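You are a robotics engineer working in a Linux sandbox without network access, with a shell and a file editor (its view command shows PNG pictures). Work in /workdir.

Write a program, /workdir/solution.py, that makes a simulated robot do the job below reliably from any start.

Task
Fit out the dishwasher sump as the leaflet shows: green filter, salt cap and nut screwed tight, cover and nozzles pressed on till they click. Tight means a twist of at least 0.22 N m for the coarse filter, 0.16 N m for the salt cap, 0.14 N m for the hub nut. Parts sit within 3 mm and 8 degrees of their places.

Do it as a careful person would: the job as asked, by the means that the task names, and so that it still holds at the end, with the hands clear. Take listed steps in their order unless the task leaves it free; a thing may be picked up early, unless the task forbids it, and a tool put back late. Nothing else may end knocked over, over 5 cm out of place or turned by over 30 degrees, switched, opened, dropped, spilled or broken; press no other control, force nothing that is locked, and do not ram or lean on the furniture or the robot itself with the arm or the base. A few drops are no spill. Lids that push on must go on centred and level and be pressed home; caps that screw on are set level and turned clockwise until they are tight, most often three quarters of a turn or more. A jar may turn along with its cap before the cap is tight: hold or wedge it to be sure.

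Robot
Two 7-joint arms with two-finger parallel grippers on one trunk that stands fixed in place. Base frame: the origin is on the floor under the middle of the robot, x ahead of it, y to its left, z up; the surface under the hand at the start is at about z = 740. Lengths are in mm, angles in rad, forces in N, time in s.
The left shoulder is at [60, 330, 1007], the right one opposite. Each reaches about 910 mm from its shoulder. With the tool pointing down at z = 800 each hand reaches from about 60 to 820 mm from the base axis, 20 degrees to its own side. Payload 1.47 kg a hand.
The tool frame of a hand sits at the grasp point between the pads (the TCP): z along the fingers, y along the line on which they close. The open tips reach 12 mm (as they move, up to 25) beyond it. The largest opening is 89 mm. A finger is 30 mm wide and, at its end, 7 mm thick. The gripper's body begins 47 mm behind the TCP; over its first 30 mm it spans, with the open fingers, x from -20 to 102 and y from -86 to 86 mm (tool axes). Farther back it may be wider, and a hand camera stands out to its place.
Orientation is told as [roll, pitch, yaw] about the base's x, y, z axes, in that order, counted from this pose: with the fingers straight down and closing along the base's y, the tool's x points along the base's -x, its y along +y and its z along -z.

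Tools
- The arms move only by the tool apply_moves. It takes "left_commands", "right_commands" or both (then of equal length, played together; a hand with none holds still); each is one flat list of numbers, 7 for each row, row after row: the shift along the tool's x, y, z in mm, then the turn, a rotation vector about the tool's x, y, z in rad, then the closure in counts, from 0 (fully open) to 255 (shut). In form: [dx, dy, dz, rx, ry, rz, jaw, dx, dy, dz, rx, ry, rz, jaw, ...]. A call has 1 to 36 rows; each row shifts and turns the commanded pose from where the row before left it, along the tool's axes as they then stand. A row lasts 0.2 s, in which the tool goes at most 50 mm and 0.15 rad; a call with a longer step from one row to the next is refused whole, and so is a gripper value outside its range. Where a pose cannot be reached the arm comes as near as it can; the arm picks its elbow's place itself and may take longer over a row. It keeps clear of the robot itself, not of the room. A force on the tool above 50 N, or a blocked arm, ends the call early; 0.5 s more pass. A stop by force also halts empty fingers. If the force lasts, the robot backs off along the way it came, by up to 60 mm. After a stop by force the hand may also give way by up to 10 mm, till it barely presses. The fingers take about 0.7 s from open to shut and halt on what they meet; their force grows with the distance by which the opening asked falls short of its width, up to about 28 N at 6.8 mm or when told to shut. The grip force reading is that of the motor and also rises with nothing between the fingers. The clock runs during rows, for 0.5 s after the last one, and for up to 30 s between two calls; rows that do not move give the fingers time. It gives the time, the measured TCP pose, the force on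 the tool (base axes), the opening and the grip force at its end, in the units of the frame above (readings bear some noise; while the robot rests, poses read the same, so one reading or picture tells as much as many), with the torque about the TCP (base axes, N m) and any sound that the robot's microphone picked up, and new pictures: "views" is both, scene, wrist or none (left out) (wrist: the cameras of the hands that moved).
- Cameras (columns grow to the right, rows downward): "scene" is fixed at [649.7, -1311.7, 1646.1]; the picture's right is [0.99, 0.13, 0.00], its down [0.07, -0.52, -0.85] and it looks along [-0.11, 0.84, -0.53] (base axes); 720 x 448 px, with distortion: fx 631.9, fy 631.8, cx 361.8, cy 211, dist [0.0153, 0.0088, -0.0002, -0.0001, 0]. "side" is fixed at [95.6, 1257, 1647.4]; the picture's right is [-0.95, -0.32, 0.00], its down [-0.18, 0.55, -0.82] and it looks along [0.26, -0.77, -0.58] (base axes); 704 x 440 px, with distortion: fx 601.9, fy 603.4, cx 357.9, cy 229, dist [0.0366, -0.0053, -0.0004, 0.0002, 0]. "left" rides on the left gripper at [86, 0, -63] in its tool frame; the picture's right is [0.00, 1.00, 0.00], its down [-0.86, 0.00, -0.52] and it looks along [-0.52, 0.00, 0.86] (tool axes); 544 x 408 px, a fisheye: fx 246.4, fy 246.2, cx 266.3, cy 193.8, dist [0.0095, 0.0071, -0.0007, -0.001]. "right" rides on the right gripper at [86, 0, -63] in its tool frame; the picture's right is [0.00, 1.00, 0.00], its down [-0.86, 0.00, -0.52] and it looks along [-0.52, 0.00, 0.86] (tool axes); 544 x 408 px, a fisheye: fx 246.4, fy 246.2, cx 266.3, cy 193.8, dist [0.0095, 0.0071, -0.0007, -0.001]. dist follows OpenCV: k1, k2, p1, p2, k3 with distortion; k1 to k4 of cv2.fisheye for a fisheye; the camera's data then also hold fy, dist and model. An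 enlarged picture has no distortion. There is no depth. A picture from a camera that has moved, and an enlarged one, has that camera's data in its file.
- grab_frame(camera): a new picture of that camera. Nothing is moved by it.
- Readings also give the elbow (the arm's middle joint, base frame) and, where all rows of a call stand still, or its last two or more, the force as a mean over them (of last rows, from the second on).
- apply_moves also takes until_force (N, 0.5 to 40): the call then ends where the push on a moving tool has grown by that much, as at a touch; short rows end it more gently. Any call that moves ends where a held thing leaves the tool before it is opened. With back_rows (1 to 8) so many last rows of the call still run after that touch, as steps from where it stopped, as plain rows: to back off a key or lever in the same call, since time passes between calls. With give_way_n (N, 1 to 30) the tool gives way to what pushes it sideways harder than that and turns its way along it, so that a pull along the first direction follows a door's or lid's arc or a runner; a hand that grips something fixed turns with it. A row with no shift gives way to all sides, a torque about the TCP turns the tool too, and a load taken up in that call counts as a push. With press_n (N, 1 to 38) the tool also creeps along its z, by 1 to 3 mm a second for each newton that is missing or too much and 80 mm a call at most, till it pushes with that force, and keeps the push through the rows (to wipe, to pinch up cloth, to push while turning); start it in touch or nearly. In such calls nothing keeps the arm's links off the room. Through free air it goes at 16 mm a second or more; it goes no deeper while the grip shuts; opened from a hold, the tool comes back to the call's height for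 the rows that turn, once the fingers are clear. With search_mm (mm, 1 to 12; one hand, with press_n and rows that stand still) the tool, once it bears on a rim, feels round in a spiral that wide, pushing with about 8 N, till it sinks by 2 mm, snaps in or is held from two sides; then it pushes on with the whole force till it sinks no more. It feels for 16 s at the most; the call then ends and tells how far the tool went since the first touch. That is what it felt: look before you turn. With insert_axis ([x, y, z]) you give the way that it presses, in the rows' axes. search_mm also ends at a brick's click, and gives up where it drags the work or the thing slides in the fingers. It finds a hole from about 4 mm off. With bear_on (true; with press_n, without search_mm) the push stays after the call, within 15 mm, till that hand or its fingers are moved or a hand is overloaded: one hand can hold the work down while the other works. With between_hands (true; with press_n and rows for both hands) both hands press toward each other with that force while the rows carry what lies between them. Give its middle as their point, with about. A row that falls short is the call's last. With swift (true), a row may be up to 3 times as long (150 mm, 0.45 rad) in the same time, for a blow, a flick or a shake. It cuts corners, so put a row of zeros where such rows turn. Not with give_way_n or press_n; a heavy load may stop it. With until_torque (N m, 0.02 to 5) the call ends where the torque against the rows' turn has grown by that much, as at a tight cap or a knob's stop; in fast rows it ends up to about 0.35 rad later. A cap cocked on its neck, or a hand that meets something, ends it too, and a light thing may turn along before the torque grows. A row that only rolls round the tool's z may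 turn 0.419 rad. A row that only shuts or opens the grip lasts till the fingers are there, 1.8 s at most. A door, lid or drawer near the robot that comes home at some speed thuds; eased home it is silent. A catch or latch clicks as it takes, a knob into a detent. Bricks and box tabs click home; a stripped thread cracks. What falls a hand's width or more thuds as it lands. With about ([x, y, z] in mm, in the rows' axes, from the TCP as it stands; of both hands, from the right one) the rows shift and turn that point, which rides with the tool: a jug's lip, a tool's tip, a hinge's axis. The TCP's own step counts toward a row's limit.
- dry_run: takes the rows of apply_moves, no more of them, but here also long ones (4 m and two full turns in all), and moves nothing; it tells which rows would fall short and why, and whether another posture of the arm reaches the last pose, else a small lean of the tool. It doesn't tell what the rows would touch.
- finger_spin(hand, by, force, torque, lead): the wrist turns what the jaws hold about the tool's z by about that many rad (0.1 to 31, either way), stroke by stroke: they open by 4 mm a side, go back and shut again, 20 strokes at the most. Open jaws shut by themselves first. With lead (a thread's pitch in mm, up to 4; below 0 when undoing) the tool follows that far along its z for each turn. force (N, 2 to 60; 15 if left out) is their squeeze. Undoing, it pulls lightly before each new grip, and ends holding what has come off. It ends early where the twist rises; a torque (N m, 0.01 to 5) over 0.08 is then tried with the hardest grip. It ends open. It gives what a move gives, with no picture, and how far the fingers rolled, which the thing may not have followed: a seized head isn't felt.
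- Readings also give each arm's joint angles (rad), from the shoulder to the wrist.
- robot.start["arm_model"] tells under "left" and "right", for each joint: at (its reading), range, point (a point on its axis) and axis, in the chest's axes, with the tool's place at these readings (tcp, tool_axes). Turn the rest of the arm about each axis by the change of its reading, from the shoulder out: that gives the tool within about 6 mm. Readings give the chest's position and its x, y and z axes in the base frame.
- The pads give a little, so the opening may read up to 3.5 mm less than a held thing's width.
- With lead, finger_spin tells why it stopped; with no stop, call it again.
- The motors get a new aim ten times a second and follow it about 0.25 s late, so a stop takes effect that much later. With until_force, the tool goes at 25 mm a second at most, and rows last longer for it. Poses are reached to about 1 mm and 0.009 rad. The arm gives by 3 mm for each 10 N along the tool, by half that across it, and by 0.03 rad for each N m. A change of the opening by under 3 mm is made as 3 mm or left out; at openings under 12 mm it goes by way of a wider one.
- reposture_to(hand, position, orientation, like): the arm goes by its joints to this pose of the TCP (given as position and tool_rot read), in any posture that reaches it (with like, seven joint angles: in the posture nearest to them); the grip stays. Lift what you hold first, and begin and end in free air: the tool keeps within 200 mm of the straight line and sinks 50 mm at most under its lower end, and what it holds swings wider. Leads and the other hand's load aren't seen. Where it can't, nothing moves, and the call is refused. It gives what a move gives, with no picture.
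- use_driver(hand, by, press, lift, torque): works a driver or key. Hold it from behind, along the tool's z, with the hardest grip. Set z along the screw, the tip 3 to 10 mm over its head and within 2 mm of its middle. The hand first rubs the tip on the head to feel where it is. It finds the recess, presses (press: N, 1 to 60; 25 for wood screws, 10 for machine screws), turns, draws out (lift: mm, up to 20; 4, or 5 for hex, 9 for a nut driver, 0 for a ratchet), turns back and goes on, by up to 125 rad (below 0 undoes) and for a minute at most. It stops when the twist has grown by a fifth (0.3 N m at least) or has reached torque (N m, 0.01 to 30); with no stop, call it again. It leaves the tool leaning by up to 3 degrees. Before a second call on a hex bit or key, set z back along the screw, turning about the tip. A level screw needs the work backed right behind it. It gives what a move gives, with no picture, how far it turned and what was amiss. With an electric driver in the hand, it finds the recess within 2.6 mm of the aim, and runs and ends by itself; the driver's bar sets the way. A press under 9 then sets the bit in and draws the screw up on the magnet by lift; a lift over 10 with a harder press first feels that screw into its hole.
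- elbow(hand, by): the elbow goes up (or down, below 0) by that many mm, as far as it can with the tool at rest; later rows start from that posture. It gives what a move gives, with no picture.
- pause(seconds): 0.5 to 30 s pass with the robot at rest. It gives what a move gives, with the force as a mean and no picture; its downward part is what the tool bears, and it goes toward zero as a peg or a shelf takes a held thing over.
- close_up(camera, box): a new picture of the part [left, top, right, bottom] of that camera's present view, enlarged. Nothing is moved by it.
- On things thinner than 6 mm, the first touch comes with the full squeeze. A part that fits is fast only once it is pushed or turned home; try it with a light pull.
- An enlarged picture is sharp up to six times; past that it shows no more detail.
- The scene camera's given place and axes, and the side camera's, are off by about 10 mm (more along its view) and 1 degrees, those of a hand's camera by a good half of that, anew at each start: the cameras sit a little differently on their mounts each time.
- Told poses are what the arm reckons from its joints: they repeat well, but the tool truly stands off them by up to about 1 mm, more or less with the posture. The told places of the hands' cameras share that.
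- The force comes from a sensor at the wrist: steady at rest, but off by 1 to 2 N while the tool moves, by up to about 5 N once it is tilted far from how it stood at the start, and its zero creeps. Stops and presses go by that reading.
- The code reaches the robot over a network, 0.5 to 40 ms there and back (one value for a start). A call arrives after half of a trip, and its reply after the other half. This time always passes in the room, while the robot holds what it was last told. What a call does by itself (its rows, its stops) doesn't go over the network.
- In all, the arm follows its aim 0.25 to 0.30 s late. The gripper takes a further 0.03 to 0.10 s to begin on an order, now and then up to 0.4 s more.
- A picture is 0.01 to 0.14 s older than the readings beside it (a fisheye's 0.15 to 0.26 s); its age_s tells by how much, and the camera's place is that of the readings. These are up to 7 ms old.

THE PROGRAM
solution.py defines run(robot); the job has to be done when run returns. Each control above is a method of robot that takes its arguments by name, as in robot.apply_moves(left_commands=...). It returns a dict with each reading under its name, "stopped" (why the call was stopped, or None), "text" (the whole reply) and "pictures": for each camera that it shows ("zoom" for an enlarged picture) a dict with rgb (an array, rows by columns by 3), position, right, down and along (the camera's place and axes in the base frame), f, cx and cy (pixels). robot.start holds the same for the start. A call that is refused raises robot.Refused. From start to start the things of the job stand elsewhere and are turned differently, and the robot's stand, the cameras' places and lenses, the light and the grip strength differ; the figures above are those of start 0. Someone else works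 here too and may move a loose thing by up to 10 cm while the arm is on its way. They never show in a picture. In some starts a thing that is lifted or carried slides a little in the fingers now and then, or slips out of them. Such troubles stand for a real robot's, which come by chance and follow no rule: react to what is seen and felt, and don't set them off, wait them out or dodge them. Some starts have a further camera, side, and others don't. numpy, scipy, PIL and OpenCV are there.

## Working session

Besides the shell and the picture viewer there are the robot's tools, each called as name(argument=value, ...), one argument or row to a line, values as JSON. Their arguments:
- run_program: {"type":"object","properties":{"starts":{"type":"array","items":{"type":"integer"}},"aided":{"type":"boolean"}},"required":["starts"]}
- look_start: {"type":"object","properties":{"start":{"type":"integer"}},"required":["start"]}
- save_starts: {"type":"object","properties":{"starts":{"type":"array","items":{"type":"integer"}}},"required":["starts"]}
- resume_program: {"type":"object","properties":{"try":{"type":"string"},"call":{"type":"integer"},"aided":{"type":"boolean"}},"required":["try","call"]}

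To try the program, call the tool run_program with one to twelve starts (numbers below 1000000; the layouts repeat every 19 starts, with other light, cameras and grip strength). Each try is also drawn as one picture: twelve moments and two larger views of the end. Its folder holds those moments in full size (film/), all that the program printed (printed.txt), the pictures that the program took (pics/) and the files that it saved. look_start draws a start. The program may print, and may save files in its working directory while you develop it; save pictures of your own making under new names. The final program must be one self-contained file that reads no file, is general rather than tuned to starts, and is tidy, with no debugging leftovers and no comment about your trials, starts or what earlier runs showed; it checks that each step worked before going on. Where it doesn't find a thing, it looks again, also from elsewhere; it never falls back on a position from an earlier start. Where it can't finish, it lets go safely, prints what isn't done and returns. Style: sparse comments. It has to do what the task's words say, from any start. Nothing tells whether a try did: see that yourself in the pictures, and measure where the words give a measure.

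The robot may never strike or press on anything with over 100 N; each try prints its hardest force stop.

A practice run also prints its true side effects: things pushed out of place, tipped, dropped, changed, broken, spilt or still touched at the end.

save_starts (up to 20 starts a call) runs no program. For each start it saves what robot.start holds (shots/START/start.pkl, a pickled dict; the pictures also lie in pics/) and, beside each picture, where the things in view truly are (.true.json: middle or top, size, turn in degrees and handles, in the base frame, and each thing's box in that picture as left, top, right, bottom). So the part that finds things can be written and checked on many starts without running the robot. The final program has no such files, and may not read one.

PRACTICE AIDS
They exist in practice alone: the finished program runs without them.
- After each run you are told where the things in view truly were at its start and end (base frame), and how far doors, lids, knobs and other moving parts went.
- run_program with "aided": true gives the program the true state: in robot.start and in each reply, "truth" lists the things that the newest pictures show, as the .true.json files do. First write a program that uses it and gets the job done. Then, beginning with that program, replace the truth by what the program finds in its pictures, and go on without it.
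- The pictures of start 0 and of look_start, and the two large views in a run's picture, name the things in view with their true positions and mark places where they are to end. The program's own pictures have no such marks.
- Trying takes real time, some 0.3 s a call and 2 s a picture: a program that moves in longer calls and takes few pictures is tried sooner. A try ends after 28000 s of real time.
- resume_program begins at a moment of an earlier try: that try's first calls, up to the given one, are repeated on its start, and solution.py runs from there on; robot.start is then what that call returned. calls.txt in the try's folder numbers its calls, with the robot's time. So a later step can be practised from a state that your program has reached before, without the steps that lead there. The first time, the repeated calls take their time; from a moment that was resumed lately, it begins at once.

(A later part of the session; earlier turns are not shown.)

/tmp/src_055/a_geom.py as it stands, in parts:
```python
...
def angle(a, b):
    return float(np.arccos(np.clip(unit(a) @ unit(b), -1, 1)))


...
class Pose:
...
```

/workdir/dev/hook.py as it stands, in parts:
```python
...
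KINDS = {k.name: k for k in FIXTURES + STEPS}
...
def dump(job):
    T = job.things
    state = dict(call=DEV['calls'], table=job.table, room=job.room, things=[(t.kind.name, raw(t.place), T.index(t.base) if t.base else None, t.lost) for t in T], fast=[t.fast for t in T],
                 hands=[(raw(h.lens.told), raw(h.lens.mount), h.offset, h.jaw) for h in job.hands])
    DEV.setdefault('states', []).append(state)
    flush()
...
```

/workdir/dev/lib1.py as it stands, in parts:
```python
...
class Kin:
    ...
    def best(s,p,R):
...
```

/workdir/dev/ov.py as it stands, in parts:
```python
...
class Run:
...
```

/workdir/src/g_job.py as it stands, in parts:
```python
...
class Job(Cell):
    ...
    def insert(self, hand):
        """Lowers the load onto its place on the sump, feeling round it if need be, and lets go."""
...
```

View /tmp/m.png

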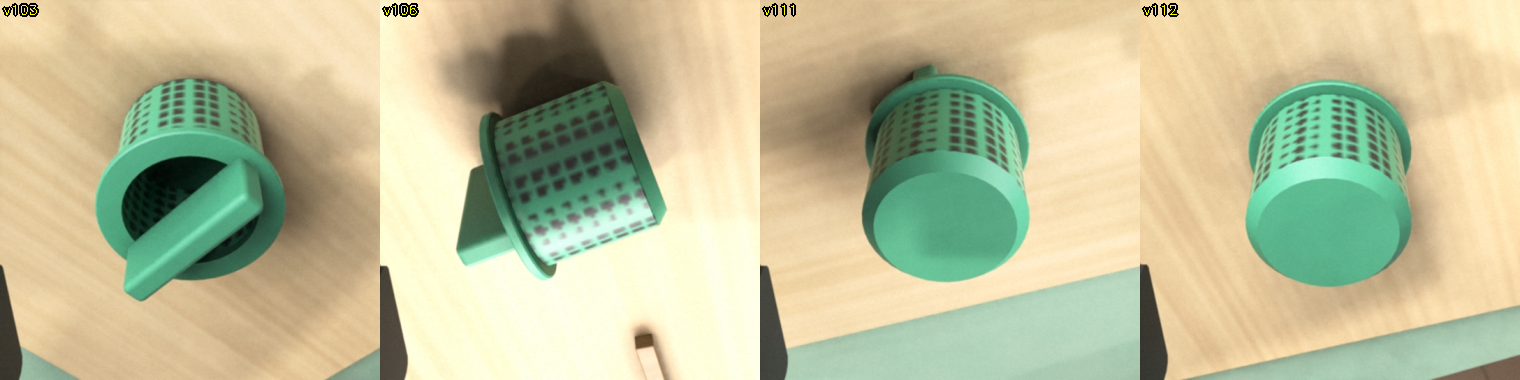

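```bash
cd /workdir && cat src/c2_spot.py src/c_vision.py
```

```text
# ---------------------------------------------------------------- finding things

CORNER, EXTENT, CELL = np.array([120, -800]), np.array([880, 1600]), 2


class Atlas:
    """Top views of the table, put together from many pictures."""

    def __init__(self, views):
        self.views, self.layers = views, []
        self.xs, self.ys = (np.arange(low, low + size, CELL) for low, size in zip(CORNER, EXTENT))
        for view in views:
            rgb = cv2.GaussianBlur(view.rgb, (0, 0), 1.0)
            pixels = np.stack(np.meshgrid(*(np.arange(4, n, 8) for n in view.size)), -1)
            flat = pixels.reshape(-1, 2)
            weight = np.maximum(-view.rays(flat)[:, 2], 0) ** 6 * view.shows(view.at_height(flat, TABLE))
            weight = cv2.resize(weight.reshape(pixels.shape[:2]), rgb.shape[1::-1])
            weight *= np.interp(np.median(rgb, axis=2), [240, 252], [1, 0.1])
            self.layers.append((rgb, weight.astype(np.float32), view.shares))

    def table(self):
        """The cells of the table's top, whose ends are taken from its front half."""
        mint = ndimage.binary_opening(self.level("mint", TABLE)[0] > 0.5, iterations=8)
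        rows, table = np.flatnonzero(mint.sum(1) > 60), np.zeros_like(mint)
        if len(rows):
            columns = np.flatnonzero(mint[rows[0]:rows[0] + 175].sum(0) > 12)
            table[rows[0]:rows[-1], columns[0]:columns[-1]] = True
        return table

    def level(self, colour, z):
        """For each cell at the height z: how surely it has this colour, and its edge as (cos, sin) of twice its angle."""
        size = (len(self.ys), len(self.xs))
        sums, weights = np.zeros((3, *size[::-1]), np.float32), 0.003
        for view, (rgb, weight, shares) in zip(self.views, self.layers):
            plane = np.c_[CELL * Y, CELL * X, [self.xs[0], self.ys[0], z] - view.camera.p]
            warp = np.array([[view.f, 0, view.centre[0]], [0, view.f, view.centre[1]], [0, 0, 1]]) @ view.camera.R.T @ plane
            layers = 16 * np.sqrt(rgb + np.float32(8)), weight, shares.get(colour, shares["mint"]) / np.float32(255)
            tones, weight, share = (cv2.warpPerspective(layer, warp, size, flags=cv2.INTER_LINEAR | cv2.WARP_INVERSE_MAP)
                                    for layer in layers)
            ahead = warp[2, 0] * np.arange(size[0]) + warp[2, 1] * np.arange(size[1])[:, None] + warp[2, 2] > 0
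            weight = cv2.erode(weight, None) * ahead
            gx, gy = cv2.Sobel(tones, -1, 0, 1) / 8, cv2.Sobel(tones, -1, 1, 0) / 8
            xx, yy, xy = (gx * gx).sum(2), (gy * gy).sum(2), (gx * gy).sum(2)
            if colour == "print":
                share = (1 - share) * (0.6 + (xx + yy) / (xx + yy + 30))
            sums += weight * np.array([share, (xx - yy) / (xx + yy + 30), 2 * xy / (xx + yy + 30)])
            weights = weights + weight
        return sums / weights

    def places(self, kind, floor, allowed, count):
        """Where colour and edges are most like the kind seen from above: (likeness, x, y, yaw)."""
        shape = Shape(kind.shape.solids, kind.shape.rims, step=1)
        rest = resting(shape, kind.tilts[0], 0, 0, 0, 0)
        span = CELL * np.arange(-int(shape.radius / CELL) - 6, int(shape.radius / CELL) + 7)
        relief = shape.relief(rest, span, span)
        height, body = np.median(relief[relief > 0]), relief > 0
        fringe = ndimage.binary_dilation(body, iterations=4) & ~ndimage.binary_dilation(body)
        points, tangents = shape.edges(rest.local(1e4 * Z + X))
        points, tangents = rest(points), tangents @ rest.R.T
        kept = np.abs(points[:, 2] - height) < 10
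        if kind is LEAFLET:
            fringe[span > -30], kept = False, kept & (points[:, 0] < -49)
        doubled = 2 * np.arctan2(tangents[kept, 0], -tangents[kept, 1])
        kernels = [body / body.sum() - fringe / fringe.sum()] + [
            np.histogram2d(*points[kept, :2].T, 2 * [np.r_[span, span[-1] + CELL] - CELL / 2], weights=part)[0] / kept.sum()
            for part in (np.cos(doubled), np.sin(doubled))]
        share, cos, sin = self.level(kind.colour, floor + height)
        yaws = np.arange(-0.8, 0.8, 0.03) if kind is LEAFLET else np.arange(0, np.pi, min(0.1, 6 / shape.radius))
        best, turned, found = np.full_like(share, -1), np.zeros_like(share), []
        for yaw in yaws if shape.radius > 60 else [0.0]:
            spin = cv2.getRotationMatrix2D(((len(span) - 1) / 2,) * 2, np.degrees(yaw), 1)
            blob, u, v = (cv2.warpAffine(kernel.astype(np.float32), spin, kernel.shape) for kernel in kernels)
            c, s = np.cos(2 * yaw), np.sin(2 * yaw)
            likeness = cv2.filter2D(share, -1, blob) + cv2.filter2D(cos, -1, c * u - s * v) + cv2.filter2D(sin, -1, s * u + c * v)
            better = allowed & (likeness > best)
            best[better], turned[better] = likeness[better], yaw
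        for _ in range(count):
            i, j = np.unravel_index(best.argmax(), best.shape)
            found.append((float(best[i, j]), self.xs[i], self.ys[j], float(turned[i, j])))
            best[np.hypot(self.xs[:, None] - self.xs[i], self.ys - self.ys[j]) < 0.8 * shape.radius] = -1
        return found


def resting(shape, tilt, yaw, x, y, floor):
    """The pose in which a shape leans toward yaw by tilt, with its middle over (x, y) and its foot on the floor."""
    R = turn(yaw * Z) @ turn(tilt * Y)
    return Pose([*([x, y] - (R @ shape.centre)[:2]), floor - min(0, (shape.points @ R[2]).min())], R)


def rest_poses(kind, x, y, yaw, floor, tilts):
    """First guesses for a thing at this place: level or propped on an edge, and in its other ways of lying."""
    if kind in FIXTURES:
        return [resting(kind.shape, 0, yaw + half, x, y, floor) for half in (0, np.pi)[:1 if kind is LEAFLET else 2]]
    spins = [yaw] if kind.shape.radius > 60 else np.arange(0, TAU / kind.folds - 0.1, 0.36) if kind.folds else [0.0]
    prop, poses = min(0.3, 6 / kind.shape.radius), []
    for tilt in tilts:
        for lean, way in ([(tilt, way) for way in np.arange(10) * TAU / 10] if 0 < tilt < 3 else
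                          [(tilt, 0)] + [(tilt + prop, way) for way in np.arange(4) * TAU / 4]):
            poses += [resting(kind.shape, lean, way, x, y, floor).spun(spin - way * bool(kind.folds)) for spin in spins]
    return poses


def best_fit(kind, poses, views, known, finest):
    """Fits from each first guess roughly, and from the best of them finely: (pose, score)."""
    def scored(pose, views, spreads):
        pose, agreement = fit(kind.shape, pose, views, spreads, known)
        overlap = np.mean([view.overlap(kind, pose) for view in views]) if kind in STEPS else 1
        return pose, agreement * min(1, overlap / 0.22) + 0.5 * overlap

    spreads = (10, 8, 6, 5, 4, 3, 2, 1.5) if kind is SUMP else (4, 3, 2, 1.5)
    rough = sorted((scored(pose, views[:2], spreads) for pose in poses), key=lambda each: -each[1])
    return max((scored(pose, views, np.geomspace(2, finest, 7)) for pose, _ in rough[:3]), key=lambda each: each[1])


def right_way_round(shape, pose, views):
    """The pose as it is, or else end for end if that explains more of the edges in the views."""
    fits = [fit(shape, each, views, (3, 2) + FINE, doubt(5, 0.2))
            for each in (pose, pose.turned(turn(np.pi * pose.R[:, 0]), pose(shape.centre)))]
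    own, other = ((agreement - SEEN) * sum(len(view.edges(shape, each)[0]) for view in views) for each, agreement in fits)
    return fits[1][0] if other > max(1.1 * own, 0) else pose


def facing(views, point, count):
    """The views that show the point from most nearly above."""
    showing = [view for view in views if view.shows(point[None])[0]]
    return sorted(showing or views, key=lambda view: unit(point - view.camera.p)[2])[:count]


# ---------------------------------------------------------------- fitting shapes to pictures

# ln(green / red), ln(green / blue) and their spread
COLOURS = {"red": (-0.9, 0.3, 0.22), "orange": (-0.5, 0.65, 0.14), "yellow": (-0.11, 0.68, 0.12),
           "wood": (-0.1, 0.29, 0.1), "grey": (-0.03, 0.07, 0.065), "mint": (0.125, 0.165, 0.06),
           "green": (0.43, 0.22, 0.12), "teal": (0.75, 0.05, 0.14), "blue": (0.45, -0.35, 0.16)}

# search widths of a fine fit in mm; the agreement of a thing that is seen; the scores of a likely and of a sure find
FINE, SEEN, LIKELY, SURE = (1.5, 1, 0.7, 0.5, 0.4, 0.3, 0.3), 0.28, 0.56, 0.9


def chroma(rgb):
    tones = np.log(cv2.GaussianBlur(rgb.astype(np.float32), (0, 0), 1.0) + 8)
    return tones[..., 1:2] - tones[..., ::2]


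def table_tone(views):
    """The table's colour in these pictures: that of the greenest wide area."""
    tones = np.concatenate([chroma(view.rgb)[::6, ::6].reshape(-1, 2) for view in views])
    low, high = np.percentile(tones[:, 0], [70, 90])
    return np.median(tones[(tones[:, 0] >= low) & (tones[:, 0] <= high)], 0).tolist()


def colour_shares(rgb, table):
    """How surely (0 to 255) each pixel has each colour, once the cast that shows on the table is taken out."""
    a, b = np.moveaxis(chroma(rgb) - np.float32(table) + np.float32(COLOURS["mint"][:2]), -1, 0)
    odds = {name: (1 + ((a - p) ** 2 + (b - q) ** 2) / (2 * s) ** 2) ** -4 for name, (p, q, s) in COLOURS.items()}
    total = sum(odds.values())
    return {name: (255 * odd / total + 0.5).astype(np.uint8) for name, odd in odds.items()}


class View:
    """An enlarged hand-camera picture; `blinds` are the (shape, pose) of things that may stand in its way."""

    def __init__(self, picture, tool, lens, blinds):
        self.tool, self.lens, self.blinds = tool, lens, blinds
        self.f, self.centre = picture["f"], np.array([picture["cx"], picture["cy"]])
        self.rgb = np.ascontiguousarray(picture["rgb"])
        self.size = np.array(self.rgb.shape[1::-1])

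    @property
    def camera(self):
        return self.tool @ self.lens.mount

    def shares(self):
        return colour_shares(self.rgb, self.lens.table)

    def project(self, points):
        q = self.camera.local(points)
        return self.f * q[..., :2] / np.maximum(q[..., 2:], 1.0) + self.centre

    def rays(self, pixels):
        q = (np.asarray(pixels, float) - self.centre) / self.f
        return unit(np.concatenate([q, np.ones_like(q[..., :1])], -1) @ self.camera.R.T)

    def at_height(self, pixels, z):
        rays, eye = self.rays(pixels), self.camera.p
        return eye + rays * (z - eye[2]) / np.minimum(rays[..., 2:], -1e-3)

    def shows(self, points):
        pixels = self.project(points)
        seen = (pixels > 4).all(1) & (pixels < self.size - 5).all(1)
        for shape, pose in self.blinds:
            if seen.any():
                seen[seen] = ~shape.hides(pose.local(points[seen]), pose.local(self.camera.p))
        return seen

    def edges(self, shape, pose):
        points, tangents = shape.edges(pose.local(self.camera.p))
        seen = self.shows(pose(points))
        return points[seen], tangents[seen]

    def overlap(self, kind, pose):
        """How well the kind's outline covers the pixels of its colour round about, from 0 to 1."""
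        centre, eye = pose(kind.shape.centre), self.camera.p
        span = np.linspace(-1, 1, 22) * (kind.shape.radius + 4)
        points = centre + np.array(list(itertools.product(span, span, [0]))) @ swing(Z, centre - eye).T
        points = points[self.shows(points)]
        if len(points) < 30:
            return 0.0
        inside = np.isfinite(kind.shape.first_hit(pose.local(eye), unit(points - eye) @ pose.R))
        share = self.shares[kind.colour][tuple(np.rint(self.project(points)).astype(int).T[::-1])] / 255
        return float((share * inside).sum() / (np.maximum(share, inside).sum() + 1))

    @functools.lru_cache(12)
    def tones(self, stride):
        return cv2.GaussianBlur(16 * np.sqrt(self.rgb.astype(np.float32) + 8), (0, 0), 0.75 * stride)

    def sample(self, pixels, stride):
        return cv2.remap(self.tones(stride), pixels.astype(np.float32), None, cv2.INTER_LINEAR, borderMode=cv2.BORDER_REPLICATE)

    def match(self, points, tangents, spread):
        """For each edge point: the way to the likeliest edge in the picture, in mm, and how sure that is."""
        camera = self.camera
        q, t = camera.local(points), tangents @ camera.R
        flat = q[:, :2] / q[:, 2:]
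        along = unit(t[:, :2] - flat * t[:, 2:])
        across = along[:, ::-1] * [1, -1]
        slope = np.c_[across, -(across * flat).sum(1)] * self.f / q[:, 2:]
        scale = np.linalg.norm(slope, axis=1)
        span = 2.5 * spread * scale.mean()
        stride = 1 if span < 14 else 2 if span < 36 else 4
        steps = np.arange(-int(max(4, span / stride)) - 2, int(max(4, span / stride)) + 3) * stride
        line = (self.f * flat + self.centre)[:, None] + steps[:, None] * across[:, None]
        profile = sum(self.sample(line + k * stride * along[:, None], stride) for k in (-2, 0, 2)) / 3
        rise = np.linalg.norm(profile[:, 2:] - profile[:, :-2], axis=2) / 2
        before, here, after = rise[:, :-2], rise[:, 1:-1], rise[:, 2:]
        finer = np.clip(0.5 * (before - after) / np.minimum(before - 2 * here + after, -1e-6), -0.5, 0.5)
        offsets = (steps[2:-2] + stride * finer) / scale[:, None]
        belief = ((here >= before) & (here > after)) * here ** 2 / (here ** 2 + 16) * np.exp(-(offsets / spread) ** 2 / 2)
        best = np.arange(len(points)), belief.argmax(1)
        return offsets[best], belief[best], (slope / scale[:, None]) @ camera.R.T


def doubt(shift, twist, axes=np.eye(3)):
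    """The information in a pose that is known to within these mm and rad along the given axes."""
    both = np.kron(np.eye(2), axes)
    return both @ np.diag(1 / np.r_[np.broadcast_to(shift, 3), np.broadcast_to(twist, 3)] ** 2) @ both.T


def fit(shape, pose, views, spreads, known=None, guess=None, lens=None):
    """Moves a shape onto its edges in the views, and with `lens` the camera's mount too: (pose, agreement)."""
    known, guess = doubt(30, 0.6) if known is None else known, guess or pose
    drawn, agreement = None, 0.0
    for spread in spreads:
        centre = pose(shape.centre)
        if drawn is None or norm(centre - drawn(shape.centre)) > 3 or norm(turn_of(pose.R @ drawn.R.T)) > 0.04:
            drawn, edges = pose, [view.edges(shape, pose) for view in views]
        H, b = np.eye(12), np.zeros(12)
        H[:6, :6] = known
        b[:6] = known @ np.r_[guess(shape.centre) - centre, turn_of(guess.R @ pose.R.T)]
        if lens:
            back = lens.mount.inv() @ lens.told
            H[6:, 6:] = doubt(6, 0.012)
            b[6:] = H[6:, 6:] @ np.r_[back.p, turn_of(back.R)]
        beliefs = []
        for view, (points, tangents) in zip(views, edges):
            if len(points) < 8:
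                continue
            points = pose(points)
            offsets, belief, normals = view.match(points, tangents @ pose.R.T, spread)
            J = np.c_[normals, np.cross(points - centre, normals), np.zeros((len(points), 6))]
            if lens:
                inner = normals @ view.camera.R
                J[:, 6:] = -np.c_[inner, np.cross(view.camera.local(points), inner)]
            weights = belief * min(1, 60 / len(points)) / (0.4 * spread) ** 2
            H += J.T @ (J * weights[:, None])
            b += J.T @ (weights * offsets)
            beliefs.append(belief)
        if not beliefs:
            return pose, 0.0
        step = np.linalg.solve(H, b)
        pose = pose.turned(turn(step[3:6]), centre) + step[:3]
        if lens:
            lens.mount = lens.mount @ Pose(step[6:9], turn(step[9:]))
        agreement = float(np.concatenate(beliefs).mean())
    return pose, agreement
```

```bash
cd /workdir && for s in 155 156; do L=runs/059_start$s/log.txt; n=$(grep -n "UPEND coarse" $L | tail -1 | cut -d: -f1); tail -n +$n $L | awk '/> insert/{exit} {print}' | grep -v "  \. \|regain\|settings\|withdraw\|spot\|< detour\|> detour\|dislodge\|> study\|< study" | cut -c1-190 | head -34; echo; done
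```

```text
 712  987.3   UPEND coarse filter 85.0 True [440.82 449.77 769.52] tilt 76.6>-90 yaw 86.9
 712  987.3 > search coarse filter
 725 1020.3     fit#137 study coarse filter v [115, 116] score 0.57 [440.62 397.88 769.5 ] tilt 87.0>102 yaw -173.7 moved [-0.84  0.06 -2.94] [  0.93 -11.62  -4.04]
 725 1020.3     fit#138 study coarse filter v [115, 116] score 0.57 [441.82 397.32 771.93] tilt 91.2>104 yaw 14.5 moved [-0.7  -0.71 -2.67] [  33.75 -137.56   -5.08]
 725 1020.3     fit#139 study coarse filter v [115, 116] score 0.57 [440.62 397.88 769.5 ] tilt 87.0>102 yaw -173.7 moved [-0.84  0.06 -2.94] [  0.93 -11.62  -4.04]
 725 1020.3 < search None cpu 27.6
 725 1020.3 > pick coarse filter <left cost 2.8 [436.06 419.07 787.36] tilt 20.1>102 yaw -77.8 w 47+12 q [-0.37  0.13  0.    2.49  0.58  0.67  0.94]>
 731 1042.8     fit#140 pick coarse filter v [117] score 0.30 [440.98 396.96 769.66] tilt 86.7>101 yaw -175.3 moved [ 0.87 -0.82  0.33] [ 0.35 -0.06 -1.  ]
 733 1045.2   ! SETBACK in pick the fingers did not close on the coarse filter
 748 1064.8     fit#142 study coarse filter v [120, 121] score 0.57 [441.   398.77 772.42] tilt 91.0>100 yaw -168.2 moved [1.4  1.13 0.83] [-4.51  2.27 -1.95]
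 748 1064.8     fit#143 study coarse filter v [120, 121] score 0.59 [443.87 400.76 772.19] tilt 85.7>103 yaw -168.8 moved [2.59 2.69 3.38] [-6.49 34.24  3.49]
 748 1064.8     fit#144 study coarse filter v [120, 121] score 0.57 [441.   398.77 772.42] tilt 91.0>100 yaw -168.2 moved [1.4  1.13 0.83] [-4.51  2.27 -1.95]
 748 1064.8     fit#145 settle coarse filter v [120, 121] score 0.29 [443.78 400.87 771.84] tilt 85.0>103 yaw -169.2 moved [-0.07  0.09 -0.05] [-0.04  0.02 -0.05]
 748 1064.8 > pick coarse filter <left cost 2.2 [438.76 421.91 790.46] tilt 20.1>103 yaw -76.6 w 47+12 q [-0.35  0.12 -0.02  2.48  0.58  0.67  0.95]>
 755 1089.4     fit#146 pick coarse filter v [122] score 0.32 [441.81 398.87 771.97] tilt 85.1>100 yaw -172.4 moved [-0.31 -1.65  0.07] [-0.12 -0.03 -3.25]
 757 1091.8   ! SETBACK in pick the fingers did not close on the coarse filter
 773 1112.5     fit#148 study coarse filter v [125, 126] score 0.57 [442.04 399.37 769.49] tilt 86.5>100 yaw -172.0 moved [ 0.21 -1.05 -3.14] [-2.13  2.84 -3.59]
 773 1112.5     fit#149 study coarse filter v [125, 126] score 0.58 [449.11 399.44 773.47] tilt 90.7>109 yaw -159.9 moved [ 2.35 -2.2  -1.35] [ -0.2  -19.32   5.15]
 773 1112.5     fit#150 study coarse filter v [125, 126] score 0.52 [437.35 426.16 750.93] tilt 6.6>20 yaw 43.1 moved [ 3.75 -2.6   6.3 ] [ 59.86 -71.96 -96.11]
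 773 1112.5     fit#151 settle coarse filter v [125, 126] score 0.25 [449.29 399.54 771.84] tilt 85.1>110 yaw -165.3 moved [-0.03 -0.09 -0.07] [-0.07 -0.06  0.5 ]
 773 1112.5 > pick coarse filter <left cost 3.0 [441.96 419.89 790.43] tilt 20.1>110 yaw -70.2 w 47+12 q [-0.38  0.11  0.02  2.5   0.62  0.63  1.04]>
 779 1133.9     fit#152 pick coarse filter v [127] score 0.39 [450.14 397.97 772.16] tilt 85.2>109 yaw -166.4 moved [ 1.4  -1.37  0.27] [-0.09 -0.03 -1.13]
 781 1136.3   ! SETBACK in pick the fingers did not close on the coarse filter
 796 1155.2     fit#154 study coarse filter v [130, 131] score 0.54 [448.88 401.03 769.04] tilt 83.9>110 yaw -166.9 moved [-0.36  1.45 -2.2 ] [ 1.51 -0.81 -0.19]
 796 1155.2     fit#155 study coarse filter v [130, 131] score 0.56 [447.54 401.76 769.04] tilt 86.5>107 yaw 15.6 moved [-0.3   2.76 -3.49] [  48.05 -146.21  -12.28]
 796 1155.2     fit#156 study coarse filter v [130, 131] score 0.54 [448.88 401.03 769.04] tilt 83.9>110 yaw -166.9 moved [-0.36  1.45 -2.2 ] [ 1.51 -0.81 -0.19]
 796 1155.2 > search coarse filter
 808 1192.4     fit#160 study coarse filter v [134, 135] score 0.43 [444.01 441.7  745.99] tilt 3.8>179 yaw 149.8 moved [-0.03 -0.9  -5.21] [  6.45   0.72 139.7 ]
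 808 1192.4     fit#161 study coarse filter v [134, 135] score 0.51 [446.95 411.29 768.44] tilt 84.5>102 yaw 15.0 moved [-1.18 -2.12 -9.84] [-78.8    1.81  31.14]
 808 1192.4     fit#162 study coarse filter v [134, 135] score 0.48 [437.65 433.67 749.27] tilt 9.6>80 yaw 41.3 moved [-3.5  -4.03 -2.29] [-2.22 -1.67 31.82]
 808 1192.4 > survey 
 865 1274.8 < survey  cpu 4.8
 873 1322.9     fit#176 study coarse filter v [154, 155] score 0.46 [442.34 443.37 751.49] tilt 8.7>-63 yaw 78.9 moved [-0.84 -0.59  3.84] [ 8.58  0.62 40.99]
 873 1322.9     fit#177 study coarse filter v [154, 155] score 0.54 [452.66 407.36 773.14] tilt 90.4>105 yaw -164.5 moved [-0.43 -3.61 -4.37] [-77.64  67.74  85.92]

 649  912.1   UPEND coarse filter 85.0 True [560.14 190.81 769.59] tilt 76.9>90 yaw 90.1
 649  912.1 > search coarse filter
 662  943.9     fit#129 study coarse filter v [108, 109] score 0.43 [550.37 219.37 747.29] tilt 3.1>176 yaw 63.4 moved [ 1.41 -0.42 -1.44] [ -1.12 -11.12 -33.71]
 662  943.9     fit#130 study coarse filter v [108, 109] score 0.53 [556.26 193.45 767.28] tilt 84.9>100 yaw 12.2 moved [ 3.52  2.93 -8.72] [-68.17 -68.72 -49.66]
 662  943.9     fit#131 study coarse filter v [108, 109] score 0.45 [551.94 215.5  748.16] tilt 13.9>95 yaw 72.3 moved [ 3.92  2.79 -1.41] [-14.48 -12.29 -23.  ]
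 662  943.9 > survey 
 718 1013.7 < survey  cpu 5.3
 727 1057.2     fit#144 study coarse filter v [128, 129] score 0.57 [557.33 218.69 747.59] tilt 4.5>152 yaw 81.3 moved [-1.83  1.59 -4.4 ] [-132.94  -98.78   12.14]
 727 1057.2     fit#145 study coarse filter v [128, 129] score 0.55 [561.07 192.56 769.84] tilt 85.0>101 yaw 168.5 moved [-1.93  3.63 -9.44] [ 78.26  73.35 -76.83]
 727 1057.2     fit#146 study coarse filter v [128, 129] score 0.57 [556.12 218.86 746.84] tilt 3.1>134 yaw 82.5 moved [-2.09  1.81 -5.11] [-131.18  -99.33   14.56]
 727 1057.2     fit#147 settle coarse filter v [128, 129] score 0.23 [555.02 219.52 747.65] tilt 0.4>114 yaw 83.3 moved [-0.09 -0.3  -0.35] [-0.41 -0.18  0.76]
 727 1057.2 < search None cpu 99.1
 727 1057.2 > pick coarse filter <right cost 2.3 [554.22 215.18 820.77] tilt 11.1>-98 yaw -96.6 w 8+14 q [ 0.8   1.02  0.    0.96  0.13  1.01 -0.71]>
 738 1083.5     fit#148 pick coarse filter v [130] score 0.19 [554.46 220.05 747.46] tilt 0.8>131 yaw 82.9 moved [-0.73  0.63 -0.19] [-0.18 -0.33 -0.46]
 738 1083.5   ! SETBACK in pick the coarse filter is no longer where it was
 755 1114.1     fit#150 study coarse filter v [133, 134] score 0.50 [557.93 220.87 746.93] tilt 3.0>-162 yaw 82.1 moved [ 1.51  0.66 -0.76] [ 1.35 -2.67 -1.22]
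 755 1114.1     fit#151 study coarse filter v [133, 134] score 0.61 [561.34 193.94 768.01] tilt 81.7>98 yaw 173.0 moved [ 2.19  3.58 -5.32] [-80.79  19.43  35.06]
 755 1114.1     fit#152 study coarse filter v [133, 134] score 0.53 [560.17 214.19 750.14] tilt 14.9>95 yaw 97.2 moved [4.58 2.17 1.47] [-14.58   0.75  13.7 ]
 755 1114.1     fit#153 settle coarse filter v [133, 134] score 0.30 [560.88 194.1  771.57] tilt 84.8>96 yaw 176.9 moved [ 0.38  0.47 -0.19] [ 0.18 -0.02 -1.68]
 755 1114.1 > pick coarse filter <left cost 2.3 [558.43 215.59 790.27] tilt 20.1>96 yaw -83.5 w 47+12 q [0.13 0.38 0.   2.13 0.6  0.63 1.33]>
 761 1133.8     fit#154 pick coarse filter v [135] score 0.23 [562.64 194.81 771.74] tilt 84.9>97 yaw 177.8 moved [1.37 0.66 0.14] [-0.07  0.19  0.78]
 761 1133.8   ! SETBACK in pick the coarse filter is no longer where it was
 782 1173.0     fit#156 study coarse filter v [138, 139] score 0.83 [559.83 194.39 771.59] tilt 84.4>90 yaw 164.1 moved [2.51 0.46 0.26] [ 0.92 -8.64 -7.64]
 782 1173.0     fit#157 study coarse filter v [138, 139] score 0.83 [559.83 194.39 771.59] tilt 84.4>90 yaw 164.1 moved [2.51 0.46 0.26] [ 0.92 -8.64 -7.64]
 782 1173.0     fit#158 study coarse filter v [138, 139] score 0.83 [559.83 194.39 771.59] tilt 84.4>90 yaw 164.1 moved [2.51 0.46 0.26] [ 0.92 -8.64 -7.64]
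 782 1173.0     fit#159 settle coarse filter v [138, 139] score 0.51 [559.85 194.15 771.8 ] tilt 84.8>90 yaw 165.2 moved [ 0.02 -0.22  0.04] [ 0.19 -0.07  0.  ]
 782 1173.0 > pick coarse filter <left cost 2.6 [559.98 215.78 790.5 ] tilt 20.1>90 yaw -90.3 w 47+12 q [ 0.15  0.4  -0.03  2.09  0.58  0.7   1.23]>
 788 1190.5     fit#160 pick coarse filter v [140] score 0.51 [558.81 194.13 772.11] tilt 84.8>88 yaw 163.6 moved [-0.14 -0.04  0.31] [ 0.01  0.22 -1.71]
 790 1193.4 > put_down left <left cost 3.1 [503.32 180.   773.42] tilt 64.8>-180 yaw 180.0 w 47+12 q [-0.63  0.64  1.    2.67 -2.68  1.23  2.57]>
 807 1218.3     fit#161 study coarse filter v [141, 142] score 0.92 [518.84 178.7  746.98] tilt 0.2>34 yaw -3.3 moved [-0.26 -0.94 -1.69] [ -1.86   0.51 -22.42]
 807 1218.3     fit#162 settle coarse filter v [141, 142] score 0.61 [518.88 178.76 747.03] tilt 0.2>18 yaw -3.2 moved [ 0.02  0.02 -0.97] [-0.06  0.17  0.02]
 807 1218.3 > pick coarse filter <right cost 0.9 [519.09 178.83 817.63] tilt 0.2>18 yaw -3.2 w 8+14 q [ 0.84  0.93  0.    1.07  0.    1.14 -2.25]>
 816 1236.3     fit#163 pick coarse filter v [143] score 0.79 [519.2  178.94 746.89] tilt 0.4>31 yaw -3.1 moved [ 0.41  0.25 -0.14] [-0.15  0.17  0.17]
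 821 1240.7     fit#164 check_grip coarse filter v [144] score 0.83 [518.69 178.64 782.79] tilt 0.9>16 yaw -3.7 moved [-0.54 -0.06  0.69] [-0.02  0.5  -0.54]
```

```bash
cd /workdir && cat /tmp/twin.py; cat dev/ov.py; cat py; nproc; sed -n 60,223p src/a_geom.py
```

```text
import sys; sys.path.insert(0,'/workdir/dev')
from st import *
for d in sorted(glob.glob('/workdir/runs/05[037]_start*')+glob.glob('/workdir/runs/048_start*')):
    r=Run(d.split('/')[-1]); out=[]
    last={}
    for k,f in enumerate(r.fits):
        if f['by']=='study' and KINDS[f['name']] in HOLLOW:
            key=tuple(f['views'])
            if key not in last or f['score']>last[key]['score']: last[key]=f
    for key,f in last.items():
        if f['score']<LIKELY: continue
        vs=[r.view(n) for n in key]; sh=KINDS[f['name']].shape; pose=Pose(*f['pose'])
        fits=[fit(sh,e,vs,(3,2)+FINE,doubt(5,0.2)) for e in (pose,pose.turned(turn(np.pi*pose.R[:,0]),pose(sh.centre)))]
        own,other=((a-SEEN)*sum(len(v.edges(sh,e)[0]) for v in vs) for e,a in fits)
        out.append('%s %d/%d%s'%(f['name'].split()[1][:3],own,other,'!!' if other>max(1.1*own,0) else ''))
    print(d[-8:],' | '.join(out),flush=True)
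"""ov.py run out [-c cols] [-s size] items... ; item = fit number (all its views) or vN (bare view) or fN:k"""
import sys; from off import *; import cv2; from mont import mont
SRC=('src/a_geom.py','src/b_parts.py','src/c_vision.py','src/c2_spot.py','src/d_arm.py','src/e_plan.py','src/f_robot.py','src/g_job.py')
g=load(*SRC); Pose=g['Pose']
KINDS={k.name:k for k in g['FIXTURES']+g['STEPS']}; SH={n:k.shape for n,k in KINDS.items()}; SH['socket']=g['SOCKET']
class Run:
    def __init__(s,name):
        s.dir=sorted(glob.glob('/workdir/runs/'+name+'*'))[-1]; s.__dict__.update(pickle.load(open(s.dir+'/dev.pkl','rb'))); s.cache={}
    def tone(s,side):
        if side not in s.cache:
            class V:
                def __init__(v,n): v.rgb=cv2.imread(s.dir+'/v%03d.jpg'%n)[:,:,::-1]
            s.cache[side]=g['table_tone']([V(n) for n,m in enumerate(s.views[:18]) if m['side']==side])
        return s.cache[side]
    def view(s,n,lens=None):
        m=s.views[n]
        class L: mount=Pose(*m["mount"]); told=Pose(*m["told"]); table=s.tone(m["side"])
        tool=Pose(*m['tool'])
        v=g['View'](dict(f=m['f'],cx=m['centre'][0],cy=m['centre'][1],rgb=cv2.imread(s.dir+'/v%03d.jpg'%n)[:,:,::-1]),tool,lens or L,[(g['finger_shape'](m['width']),tool)]+[(SH[a],Pose(*p)) for a,p in m['blinds']])
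        v.n=n; v.side=m['side']; return v
def draw(v,items,text=''):
    im=v.rgb[:,:,::-1].copy()
    for shape,pose in items:
        P,_=v.edges(shape,pose)
        for u in v.project(pose(P)): cv2.circle(im,tuple(int(x) for x in u*16),12,(255,0,255),-1,cv2.LINE_AA,4)
    im=cv2.rotate(im,cv2.ROTATE_180)
    cv2.putText(im,text,(3,14),0,0.5,(0,0,0),3);cv2.putText(im,text,(3,14),0,0.5,(0,255,255),1)
    return im
if __name__=='__main__':
    a=sys.argv[1:]; r=Run(a[0]); out=a[1]; a=a[2:]; kw=dict(cols=4)
    while a[0].startswith('-'):
        kw[{'-c':'cols','-s':'size'}[a[0]]]=int(a[1]); a=a[2:]
    ims=[]
    for it in a:
        if it[0]=='v':
            lo,_,hi=it[1:].partition('-'); ims+=[draw(r.view(n),[],'v%d'%n) for n in range(int(lo),int(hi or lo)+1)]
        else:
            f=r.fits[int(it.split(':')[0])]; vs=f['views'] if ':' not in it else [f['views'][int(it.split(':')[1])]]
            ims+=[draw(r.view(n),[(SH[f['name']],Pose(*f['pose']))],'#%s %s v%d %.2f'%(it,f['by'],n,f['score'])) for n in vs]
    mont(ims,out,label=False,**kw)
#!/bin/bash
PYTHONPATH=$PYTHONPATH:/workdir/dev:/workdir OMP_NUM_THREADS=1 OPENBLAS_NUM_THREADS=1 exec python3 "$@"
2
class Pose:
    def __init__(self, p=(0, 0, 0), R=None):
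        self.p = np.array(p, float)
        self.R = np.eye(3) if R is None else np.array(R, float)

    def __matmul__(self, other):
        return Pose(self(other.p), self.R @ other.R)

    def __call__(self, points):
        return np.asarray(points, float) @ self.R.T + self.p

    def __add__(self, shift):
        return Pose(self.p + shift, self.R)

    def local(self, points):
        return (np.asarray(points, float) - self.p) @ self.R

    def inv(self):
        return Pose(-self.R.T @ self.p, self.R.T)

    def turned(self, R, about):
        return Pose(about + R @ (self.p - about), R @ self.R)

    def spun(self, a):
        return Pose(self.p, self.R @ turn(a * Z))

    @property
    def axis(self):
        return self.R[:, 2]

    @property
    def yaw(self):
        return bearing(self.R[:, 0])


def segment(a, b, step):
    a, b = np.asarray(a, float), np.asarray(b, float)
    n = max(1, int(norm(b - a) / step + 0.37))
    return a + np.outer((np.arange(n) + 0.5) / n, b - a), np.tile(unit(b - a), (n, 1))


def circle(at, r, step):
    a = np.linspace(0, TAU, max(12, int(TAU * r / step)), endpoint=False)
    ring = np.c_[np.cos(a), np.sin(a), 0 * a]
    return np.asarray(at, float) + r * ring, np.cross(Z, ring)


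class Turned:
    """A solid of revolution, from its (radius, height) outline."""

    def __init__(self, outline, at=(0, 0, 0)):
        self.outline, self.at = np.array(outline, float), np.array(at, float)
        r, low, high = self.outline[:, 0].max(), self.outline[:, 1].min(), self.outline[:, 1].max()
        self.bounds = self.at + [[-r, -r, low], [r, r, high]]

    def first_hit(self, starts, rays):
        (r, z), (dr, dz) = self.outline.T, (np.roll(self.outline, -1, 0) - self.outline).T
        ox, oy, oz = (starts - self.at).T[..., None]
        ux, uy, uz = rays.T[..., None]
        m, n = dz * r + dr * (oz - z), dr * uz
        a = dz ** 2 * (ux ** 2 + uy ** 2) - n ** 2 + 1e-12
        b = dz ** 2 * (ox * ux + oy * uy) - m * n
        root = np.sqrt(np.maximum(b * b - a * (dz ** 2 * (ox ** 2 + oy ** 2) - m ** 2), 0))
        t = np.stack([(-b - root) / a, (-b + root) / a])
        across, up = np.hypot(ox + t * ux, oy + t * uy) - r, oz + t * uz - z
        share = (across * dr + up * dz) / (dr ** 2 + dz ** 2)
        real = (t > 0) & (share >= 0) & (share <= 1) & (np.abs(across * dz - up * dr) < 0.01)
        return np.where(real, t, np.inf).min((0, 2))

    def creases(self, step):
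        return [circle(self.at + z * Z, r, step) for r, z in self.outline if r > 0]

    def limbs(self, eye, step):
        e = eye - self.at
        found = []
        for (r1, z1), (r2, z2) in zip(self.outline, self.outline[1:]):
            if z2 - z1 < 1.5 or min(r1, r2) == 0:
                continue
            c = (r1 + (r2 - r1) / (z2 - z1) * (e[2] - z1)) / (np.hypot(e[0], e[1]) + 1e-9)
            for side in (-1, 1) if abs(c) < 0.97 else ():
                u = heading(bearing(e) + side * np.arccos(c))
                found.append(segment(self.at + r1 * u + z1 * Z, self.at + r2 * u + z2 * Z, step / 2))
        return found


class Slab:
    """A convex, anticlockwise polygon extruded along z; `posts` if its upright edges are sharp."""

    def __init__(self, outline, bottom, top, posts=True):
        self.outline, self.bottom, self.top, self.posts = np.array(outline, float), bottom, top, posts
        self.bounds = np.array([[*self.outline.min(0), bottom], [*self.outline.max(0), top]])
        corners = np.c_[self.outline, np.zeros(len(self.outline))]
        sides = unit(np.cross(np.roll(corners, -1, 0) - corners, Z))
        self.normals = np.r_[sides, [Z, -Z]]
        self.offsets = np.r_[(sides * corners).sum(1), top, -bottom]

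    def first_hit(self, starts, rays):
        slope = rays @ self.normals.T + 1e-12
        t = (self.offsets - starts @ self.normals.T) / slope
        enter, leave = np.where(slope < 0, t, 0).max(1), np.where(slope > 0, t, np.inf).min(1)
        return np.where(leave > enter, enter, np.inf)

    def creases(self, step):
        found = []
        for a, b in zip(self.outline, np.roll(self.outline, -1, 0)):
            found += [segment([*a, z], [*b, z], step) for z in (self.bottom, self.top)]
            if self.posts and self.top - self.bottom > 3:
                found.append(segment([*a, self.bottom], [*a, self.top], step))
        return found

    def limbs(self, eye, step):
        return []


def block(centre, size, bottom, top, yaw=0.0):
    corners = np.array([[-1, -1], [1, -1], [1, 1], [-1, 1]]) * np.array(size) / 2 + centre
    return Slab(corners @ turn(yaw * Z)[:2, :2].T, bottom, top)


class Shape:
    """A union of solids, with the edges that a camera sees of it.

    `rims` are (x, y, z, r) of holes, and `bulk` are rough solids that only take up room.
    """

    def __init__(self, solids, rims=(), step=2.0, bulk=()):
        self.solids, self.rims, self.bulk, self.step = solids, rims, list(bulk), step
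        lines = [line for solid in solids for line in solid.creases(step)]
        lines += [circle(rim[:3], rim[3], step / 2) for rim in rims]
        self.points, self.tangents = (np.concatenate(part) for part in zip(*lines))
        self.centre = (self.points.min(0) + self.points.max(0)) / 2
        self.radius = float(np.linalg.norm(self.points - self.centre, axis=1).max())
        extent = np.concatenate([self.points] + [solid.bounds for solid in solids + self.bulk])
        self.corners = np.array(list(itertools.product(*zip(extent.min(0), extent.max(0)))))

    def first_hit(self, starts, rays):
        nearest = np.full(len(rays), np.inf)
        starts = np.broadcast_to(starts, rays.shape)
        for solid in self.solids + self.bulk:
            off = solid.bounds.mean(0) - starts
            miss = (off ** 2).sum(1) - np.maximum((off * rays).sum(1), 0) ** 2
            near = miss < ((solid.bounds[1] - solid.bounds[0]) ** 2).sum() / 4
            if near.any():
                nearest[near] = np.minimum(nearest[near], solid.first_hit(starts[near], rays[near]))
        return nearest

    def hides(self, points, eye):
        reach = np.linalg.norm(points - eye, axis=1)
        return self.first_hit(eye, (points - eye) / reach[:, None]) < reach - 0.4

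    def relief(self, pose, xs, ys):
        """The height of its top over a grid; -inf beside it."""
        sky = pose.p[2] + 1000
        starts = np.stack(np.meshgrid(xs, ys, [sky], indexing="ij"), -1).reshape(-1, 3)
        depths = [self.first_hit(pose.local(some), np.tile(-pose.R[2], (len(some), 1)))
                  for some in np.array_split(starts, len(starts) // 8000 + 1)]
        return sky - np.concatenate(depths).reshape(len(xs), -1)

    def edges(self, eye):
        lines = [(self.points, self.tangents)]
        lines += [line for solid in self.solids for line in solid.limbs(eye, self.step)]
        points, tangents = (np.concatenate(part) for part in zip(*lines))
        seen = ~self.hides(points, eye) & (np.abs((unit(points - eye) * tangents).sum(1)) < 0.95)
        return points[seen], tangents[seen]
```

```bash
cd /workdir && cat dev/st.py | head -30; cat > /tmp/cases.py <<'EOF'
import sys; sys.path.insert(0,'/workdir/dev')
from st import *
cases=[]
for d in sorted(glob.glob('/workdir/runs/05[789]_start*')):
    r=Run(d.split('/')[-1]); first={}; best={}
    for k,f in enumerate(r.fits):
        if f['by']=='study':
            key=tuple(f['views']); first.setdefault(key,f)
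            if key not in best or f['score']>best[key]['score']: best[key]=f
    for key,f in best.items():
        t=np.degrees(angle(Pose(*f['pose']).axis,Z))
        if f['name']=='coarse filter' and (f['score']<0.8 or t>30) and f['score']>0.3:
            cases.append((d.split('/')[-1],key,f['name'],first[key]['start'],f['pose'],f['score'])); print(d[-12:],key,f['name'],round(f['score'],2),round(t), Pose(*f['pose'])(KINDS[f['name']].shape.centre).round())
pickle.dump(cases,open('/tmp/cases.pkl','wb'))
EOF
./py /tmp/cases.py
```

```text
from ov import *
np.set_printoptions(precision=1,suppress=True,linewidth=200)
def job(name,k=-1):
    r=Run(name); s=r.states[k]
    class Rb: start=r.start
    J=g['Job'](Rb); J.table=s['table']; J.room=s.get('room',740); J.unknown=740
    J.things=[g['Thing'](KINDS[n],Pose(*p)) for n,p,_,_ in s['things']]
    for t,(_,_,b,lost) in zip(J.things,s['things']): t.base,t.lost=None if b is None else J.things[b],lost
    for h,(told,mount,offset,jaw) in zip(J.hands,s['hands']): h.lens.mount=Pose(*mount)
    return r,J
def topview(J,out,stances=(),box=(150,950,-700,700),scale=1):
    t=J.terrain().plain; im=cv2.applyColorMap(np.clip((t-735)*1.7,0,255).astype(np.uint8),cv2.COLORMAP_TURBO)
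    for s in stances:
        for P in np.concatenate(s.nets()): im[int(P[0]-120),int(P[1]+800)]=255
    im=im[box[0]-120:box[1]-120,box[2]+800:box[3]+800][::-1,::-1]
    cv2.imwrite(out,cv2.resize(im,None,fx=scale,fy=scale,interpolation=cv2.INTER_NEAREST))
globals().update({k:v for k,v in g.items() if not k.startswith('__') and k not in ('run',)})
def layout(n):
    st,table,things=pickle.load(open('/workdir/dev/lay%d.pkl'%n,'rb'))
    class Rb: start=st
    J=Job(Rb); J.table=table; J.unknown=740; J.things=[Thing(KINDS[k],Pose(p,R)) for k,p,R in things]
    return J
058_start150 (141, 142) coarse filter 0.74 85 [512. 242. 772.]
058_start152 (155, 156) coarse filter 0.78 75 [460. 422. 775.]
058_start152 (160, 161) coarse filter 0.58 153 [452. 437. 782.]
058_start152 (165, 166) coarse filter 0.67 162 [449. 436. 779.]
058_start152 (170, 171) coarse filter 0.71 171 [449. 437. 776.]
058_start152 (173, 174) coarse filter 0.7 86 [459. 437. 773.]
058_start153 (143, 144) coarse filter 0.71 76 [478. 303. 775.]
058_start153 (148, 149) coarse filter 0.63 154 [482. 319. 783.]
058_start153 (153, 154) coarse filter 0.7 159 [481. 319. 780.]
058_start153 (158, 159) coarse filter 0.63 173 [481. 316. 777.]
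058_start153 (161, 162) coarse filter 0.81 83 [483. 319. 775.]
059_start154 (114, 115) coarse filter 0.83 82 [465. 398. 774.]
059_start154 (119, 120) coarse filter 0.58 150 [453. 372. 778.]
059_start154 (124, 125) coarse filter 0.63 165 [456. 376. 778.]
059_start154 (127, 128) coarse filter 0.57 83 [460. 383. 772.]
059_start154 (132, 133) coarse filter 0.91 84 [460. 385. 774.]
059_start155 (115, 116) coarse filter 0.57 87 [434. 427. 771.]
059_start155 (120, 121) coarse filter 0.59 86 [437. 430. 774.]
059_start155 (125, 126) coarse filter 0.58 91 [439. 428. 773.]
059_start155 (130, 131) coarse filter 0.56 86 [439. 430. 771.]
059_start155 (134, 135) coarse filter 0.51 85 [441. 441. 771.]
059_start155 (154, 155) coarse filter 0.54 90 [445. 436. 773.]
059_start155 (156, 157) coarse filter 0.49 81 [444. 410. 773.]
059_start155 (162, 163) coarse filter 0.52 81 [436. 422. 772.]
059_start155 (182, 183) coarse filter 0.92 84 [444. 420. 773.]
059_start156 (108, 109) coarse filter 0.53 85 [551. 223. 770.]
059_start156 (128, 129) coarse filter 0.57 3 [555. 220. 777.]
059_start156 (133, 134) coarse filter 0.61 82 [557. 223. 772.]
059_start156 (138, 139) coarse filter 0.83 84 [560. 224. 775.]
059_start159 (106, 107) coarse filter 0.73 83 [557. 395. 774.]
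059_start159 (111, 112) coarse filter 0.59 13 [561. 376. 785.]
059_start159 (115, 116) coarse filter 0.6 12 [562. 377. 785.]
059_start159 (119, 120) coarse filter 0.59 12 [562. 376. 786.]
059_start159 (123, 124) coarse filter 0.64 144 [560. 378. 784.]
059_start159 (128, 129) coarse filter 0.58 11 [559. 377. 783.]
059_start159 (132, 133) coarse filter 0.61 12 [561. 377. 786.]
059_start159 (136, 137) coarse filter 0.58 12 [561. 377. 787.]
059_start159 (140, 141) coarse filter 0.6 8 [560. 377. 784.]
059_start164 (102, 103) coarse filter 0.89 83 [477. 376. 774.]
059_start164 (107, 108) coarse filter 0.63 157 [463. 358. 784.]
059_start164 (112, 113) coarse filter 0.6 80 [457. 379. 771.]
059_start164 (117, 118) coarse filter 0.59 88 [458. 382. 772.]
059_start164 (122, 123) coarse filter 0.69 90 [455. 383. 773.]
059_start164 (127, 128) coarse filter 0.98 84 [451. 382. 774.]
059_start169 (111, 112) coarse filter 0.72 82 [525. 245. 774.]
059_start169 (116, 117) coarse filter 0.56 10 [515. 274. 779.]
059_start169 (120, 121) coarse filter 0.6 145 [518. 275. 784.]
059_start169 (124, 125) coarse filter 0.61 83 [522. 272. 773.]
059_start169 (128, 129) coarse filter 0.58 10 [521. 272. 779.]
059_start169 (132, 133) coarse filter 0.89 145 [523. 272. 776.]
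059_start169 (136, 137) coarse filter 0.77 140 [524. 265. 777.]
059_start169 (140, 141) coarse filter 0.55 10 [531. 264. 782.]
059_start169 (144, 145) coarse filter 0.6 0 [533. 265. 779.]
059_start169 (148, 149) coarse filter 0.65 146 [531. 264. 783.]
```

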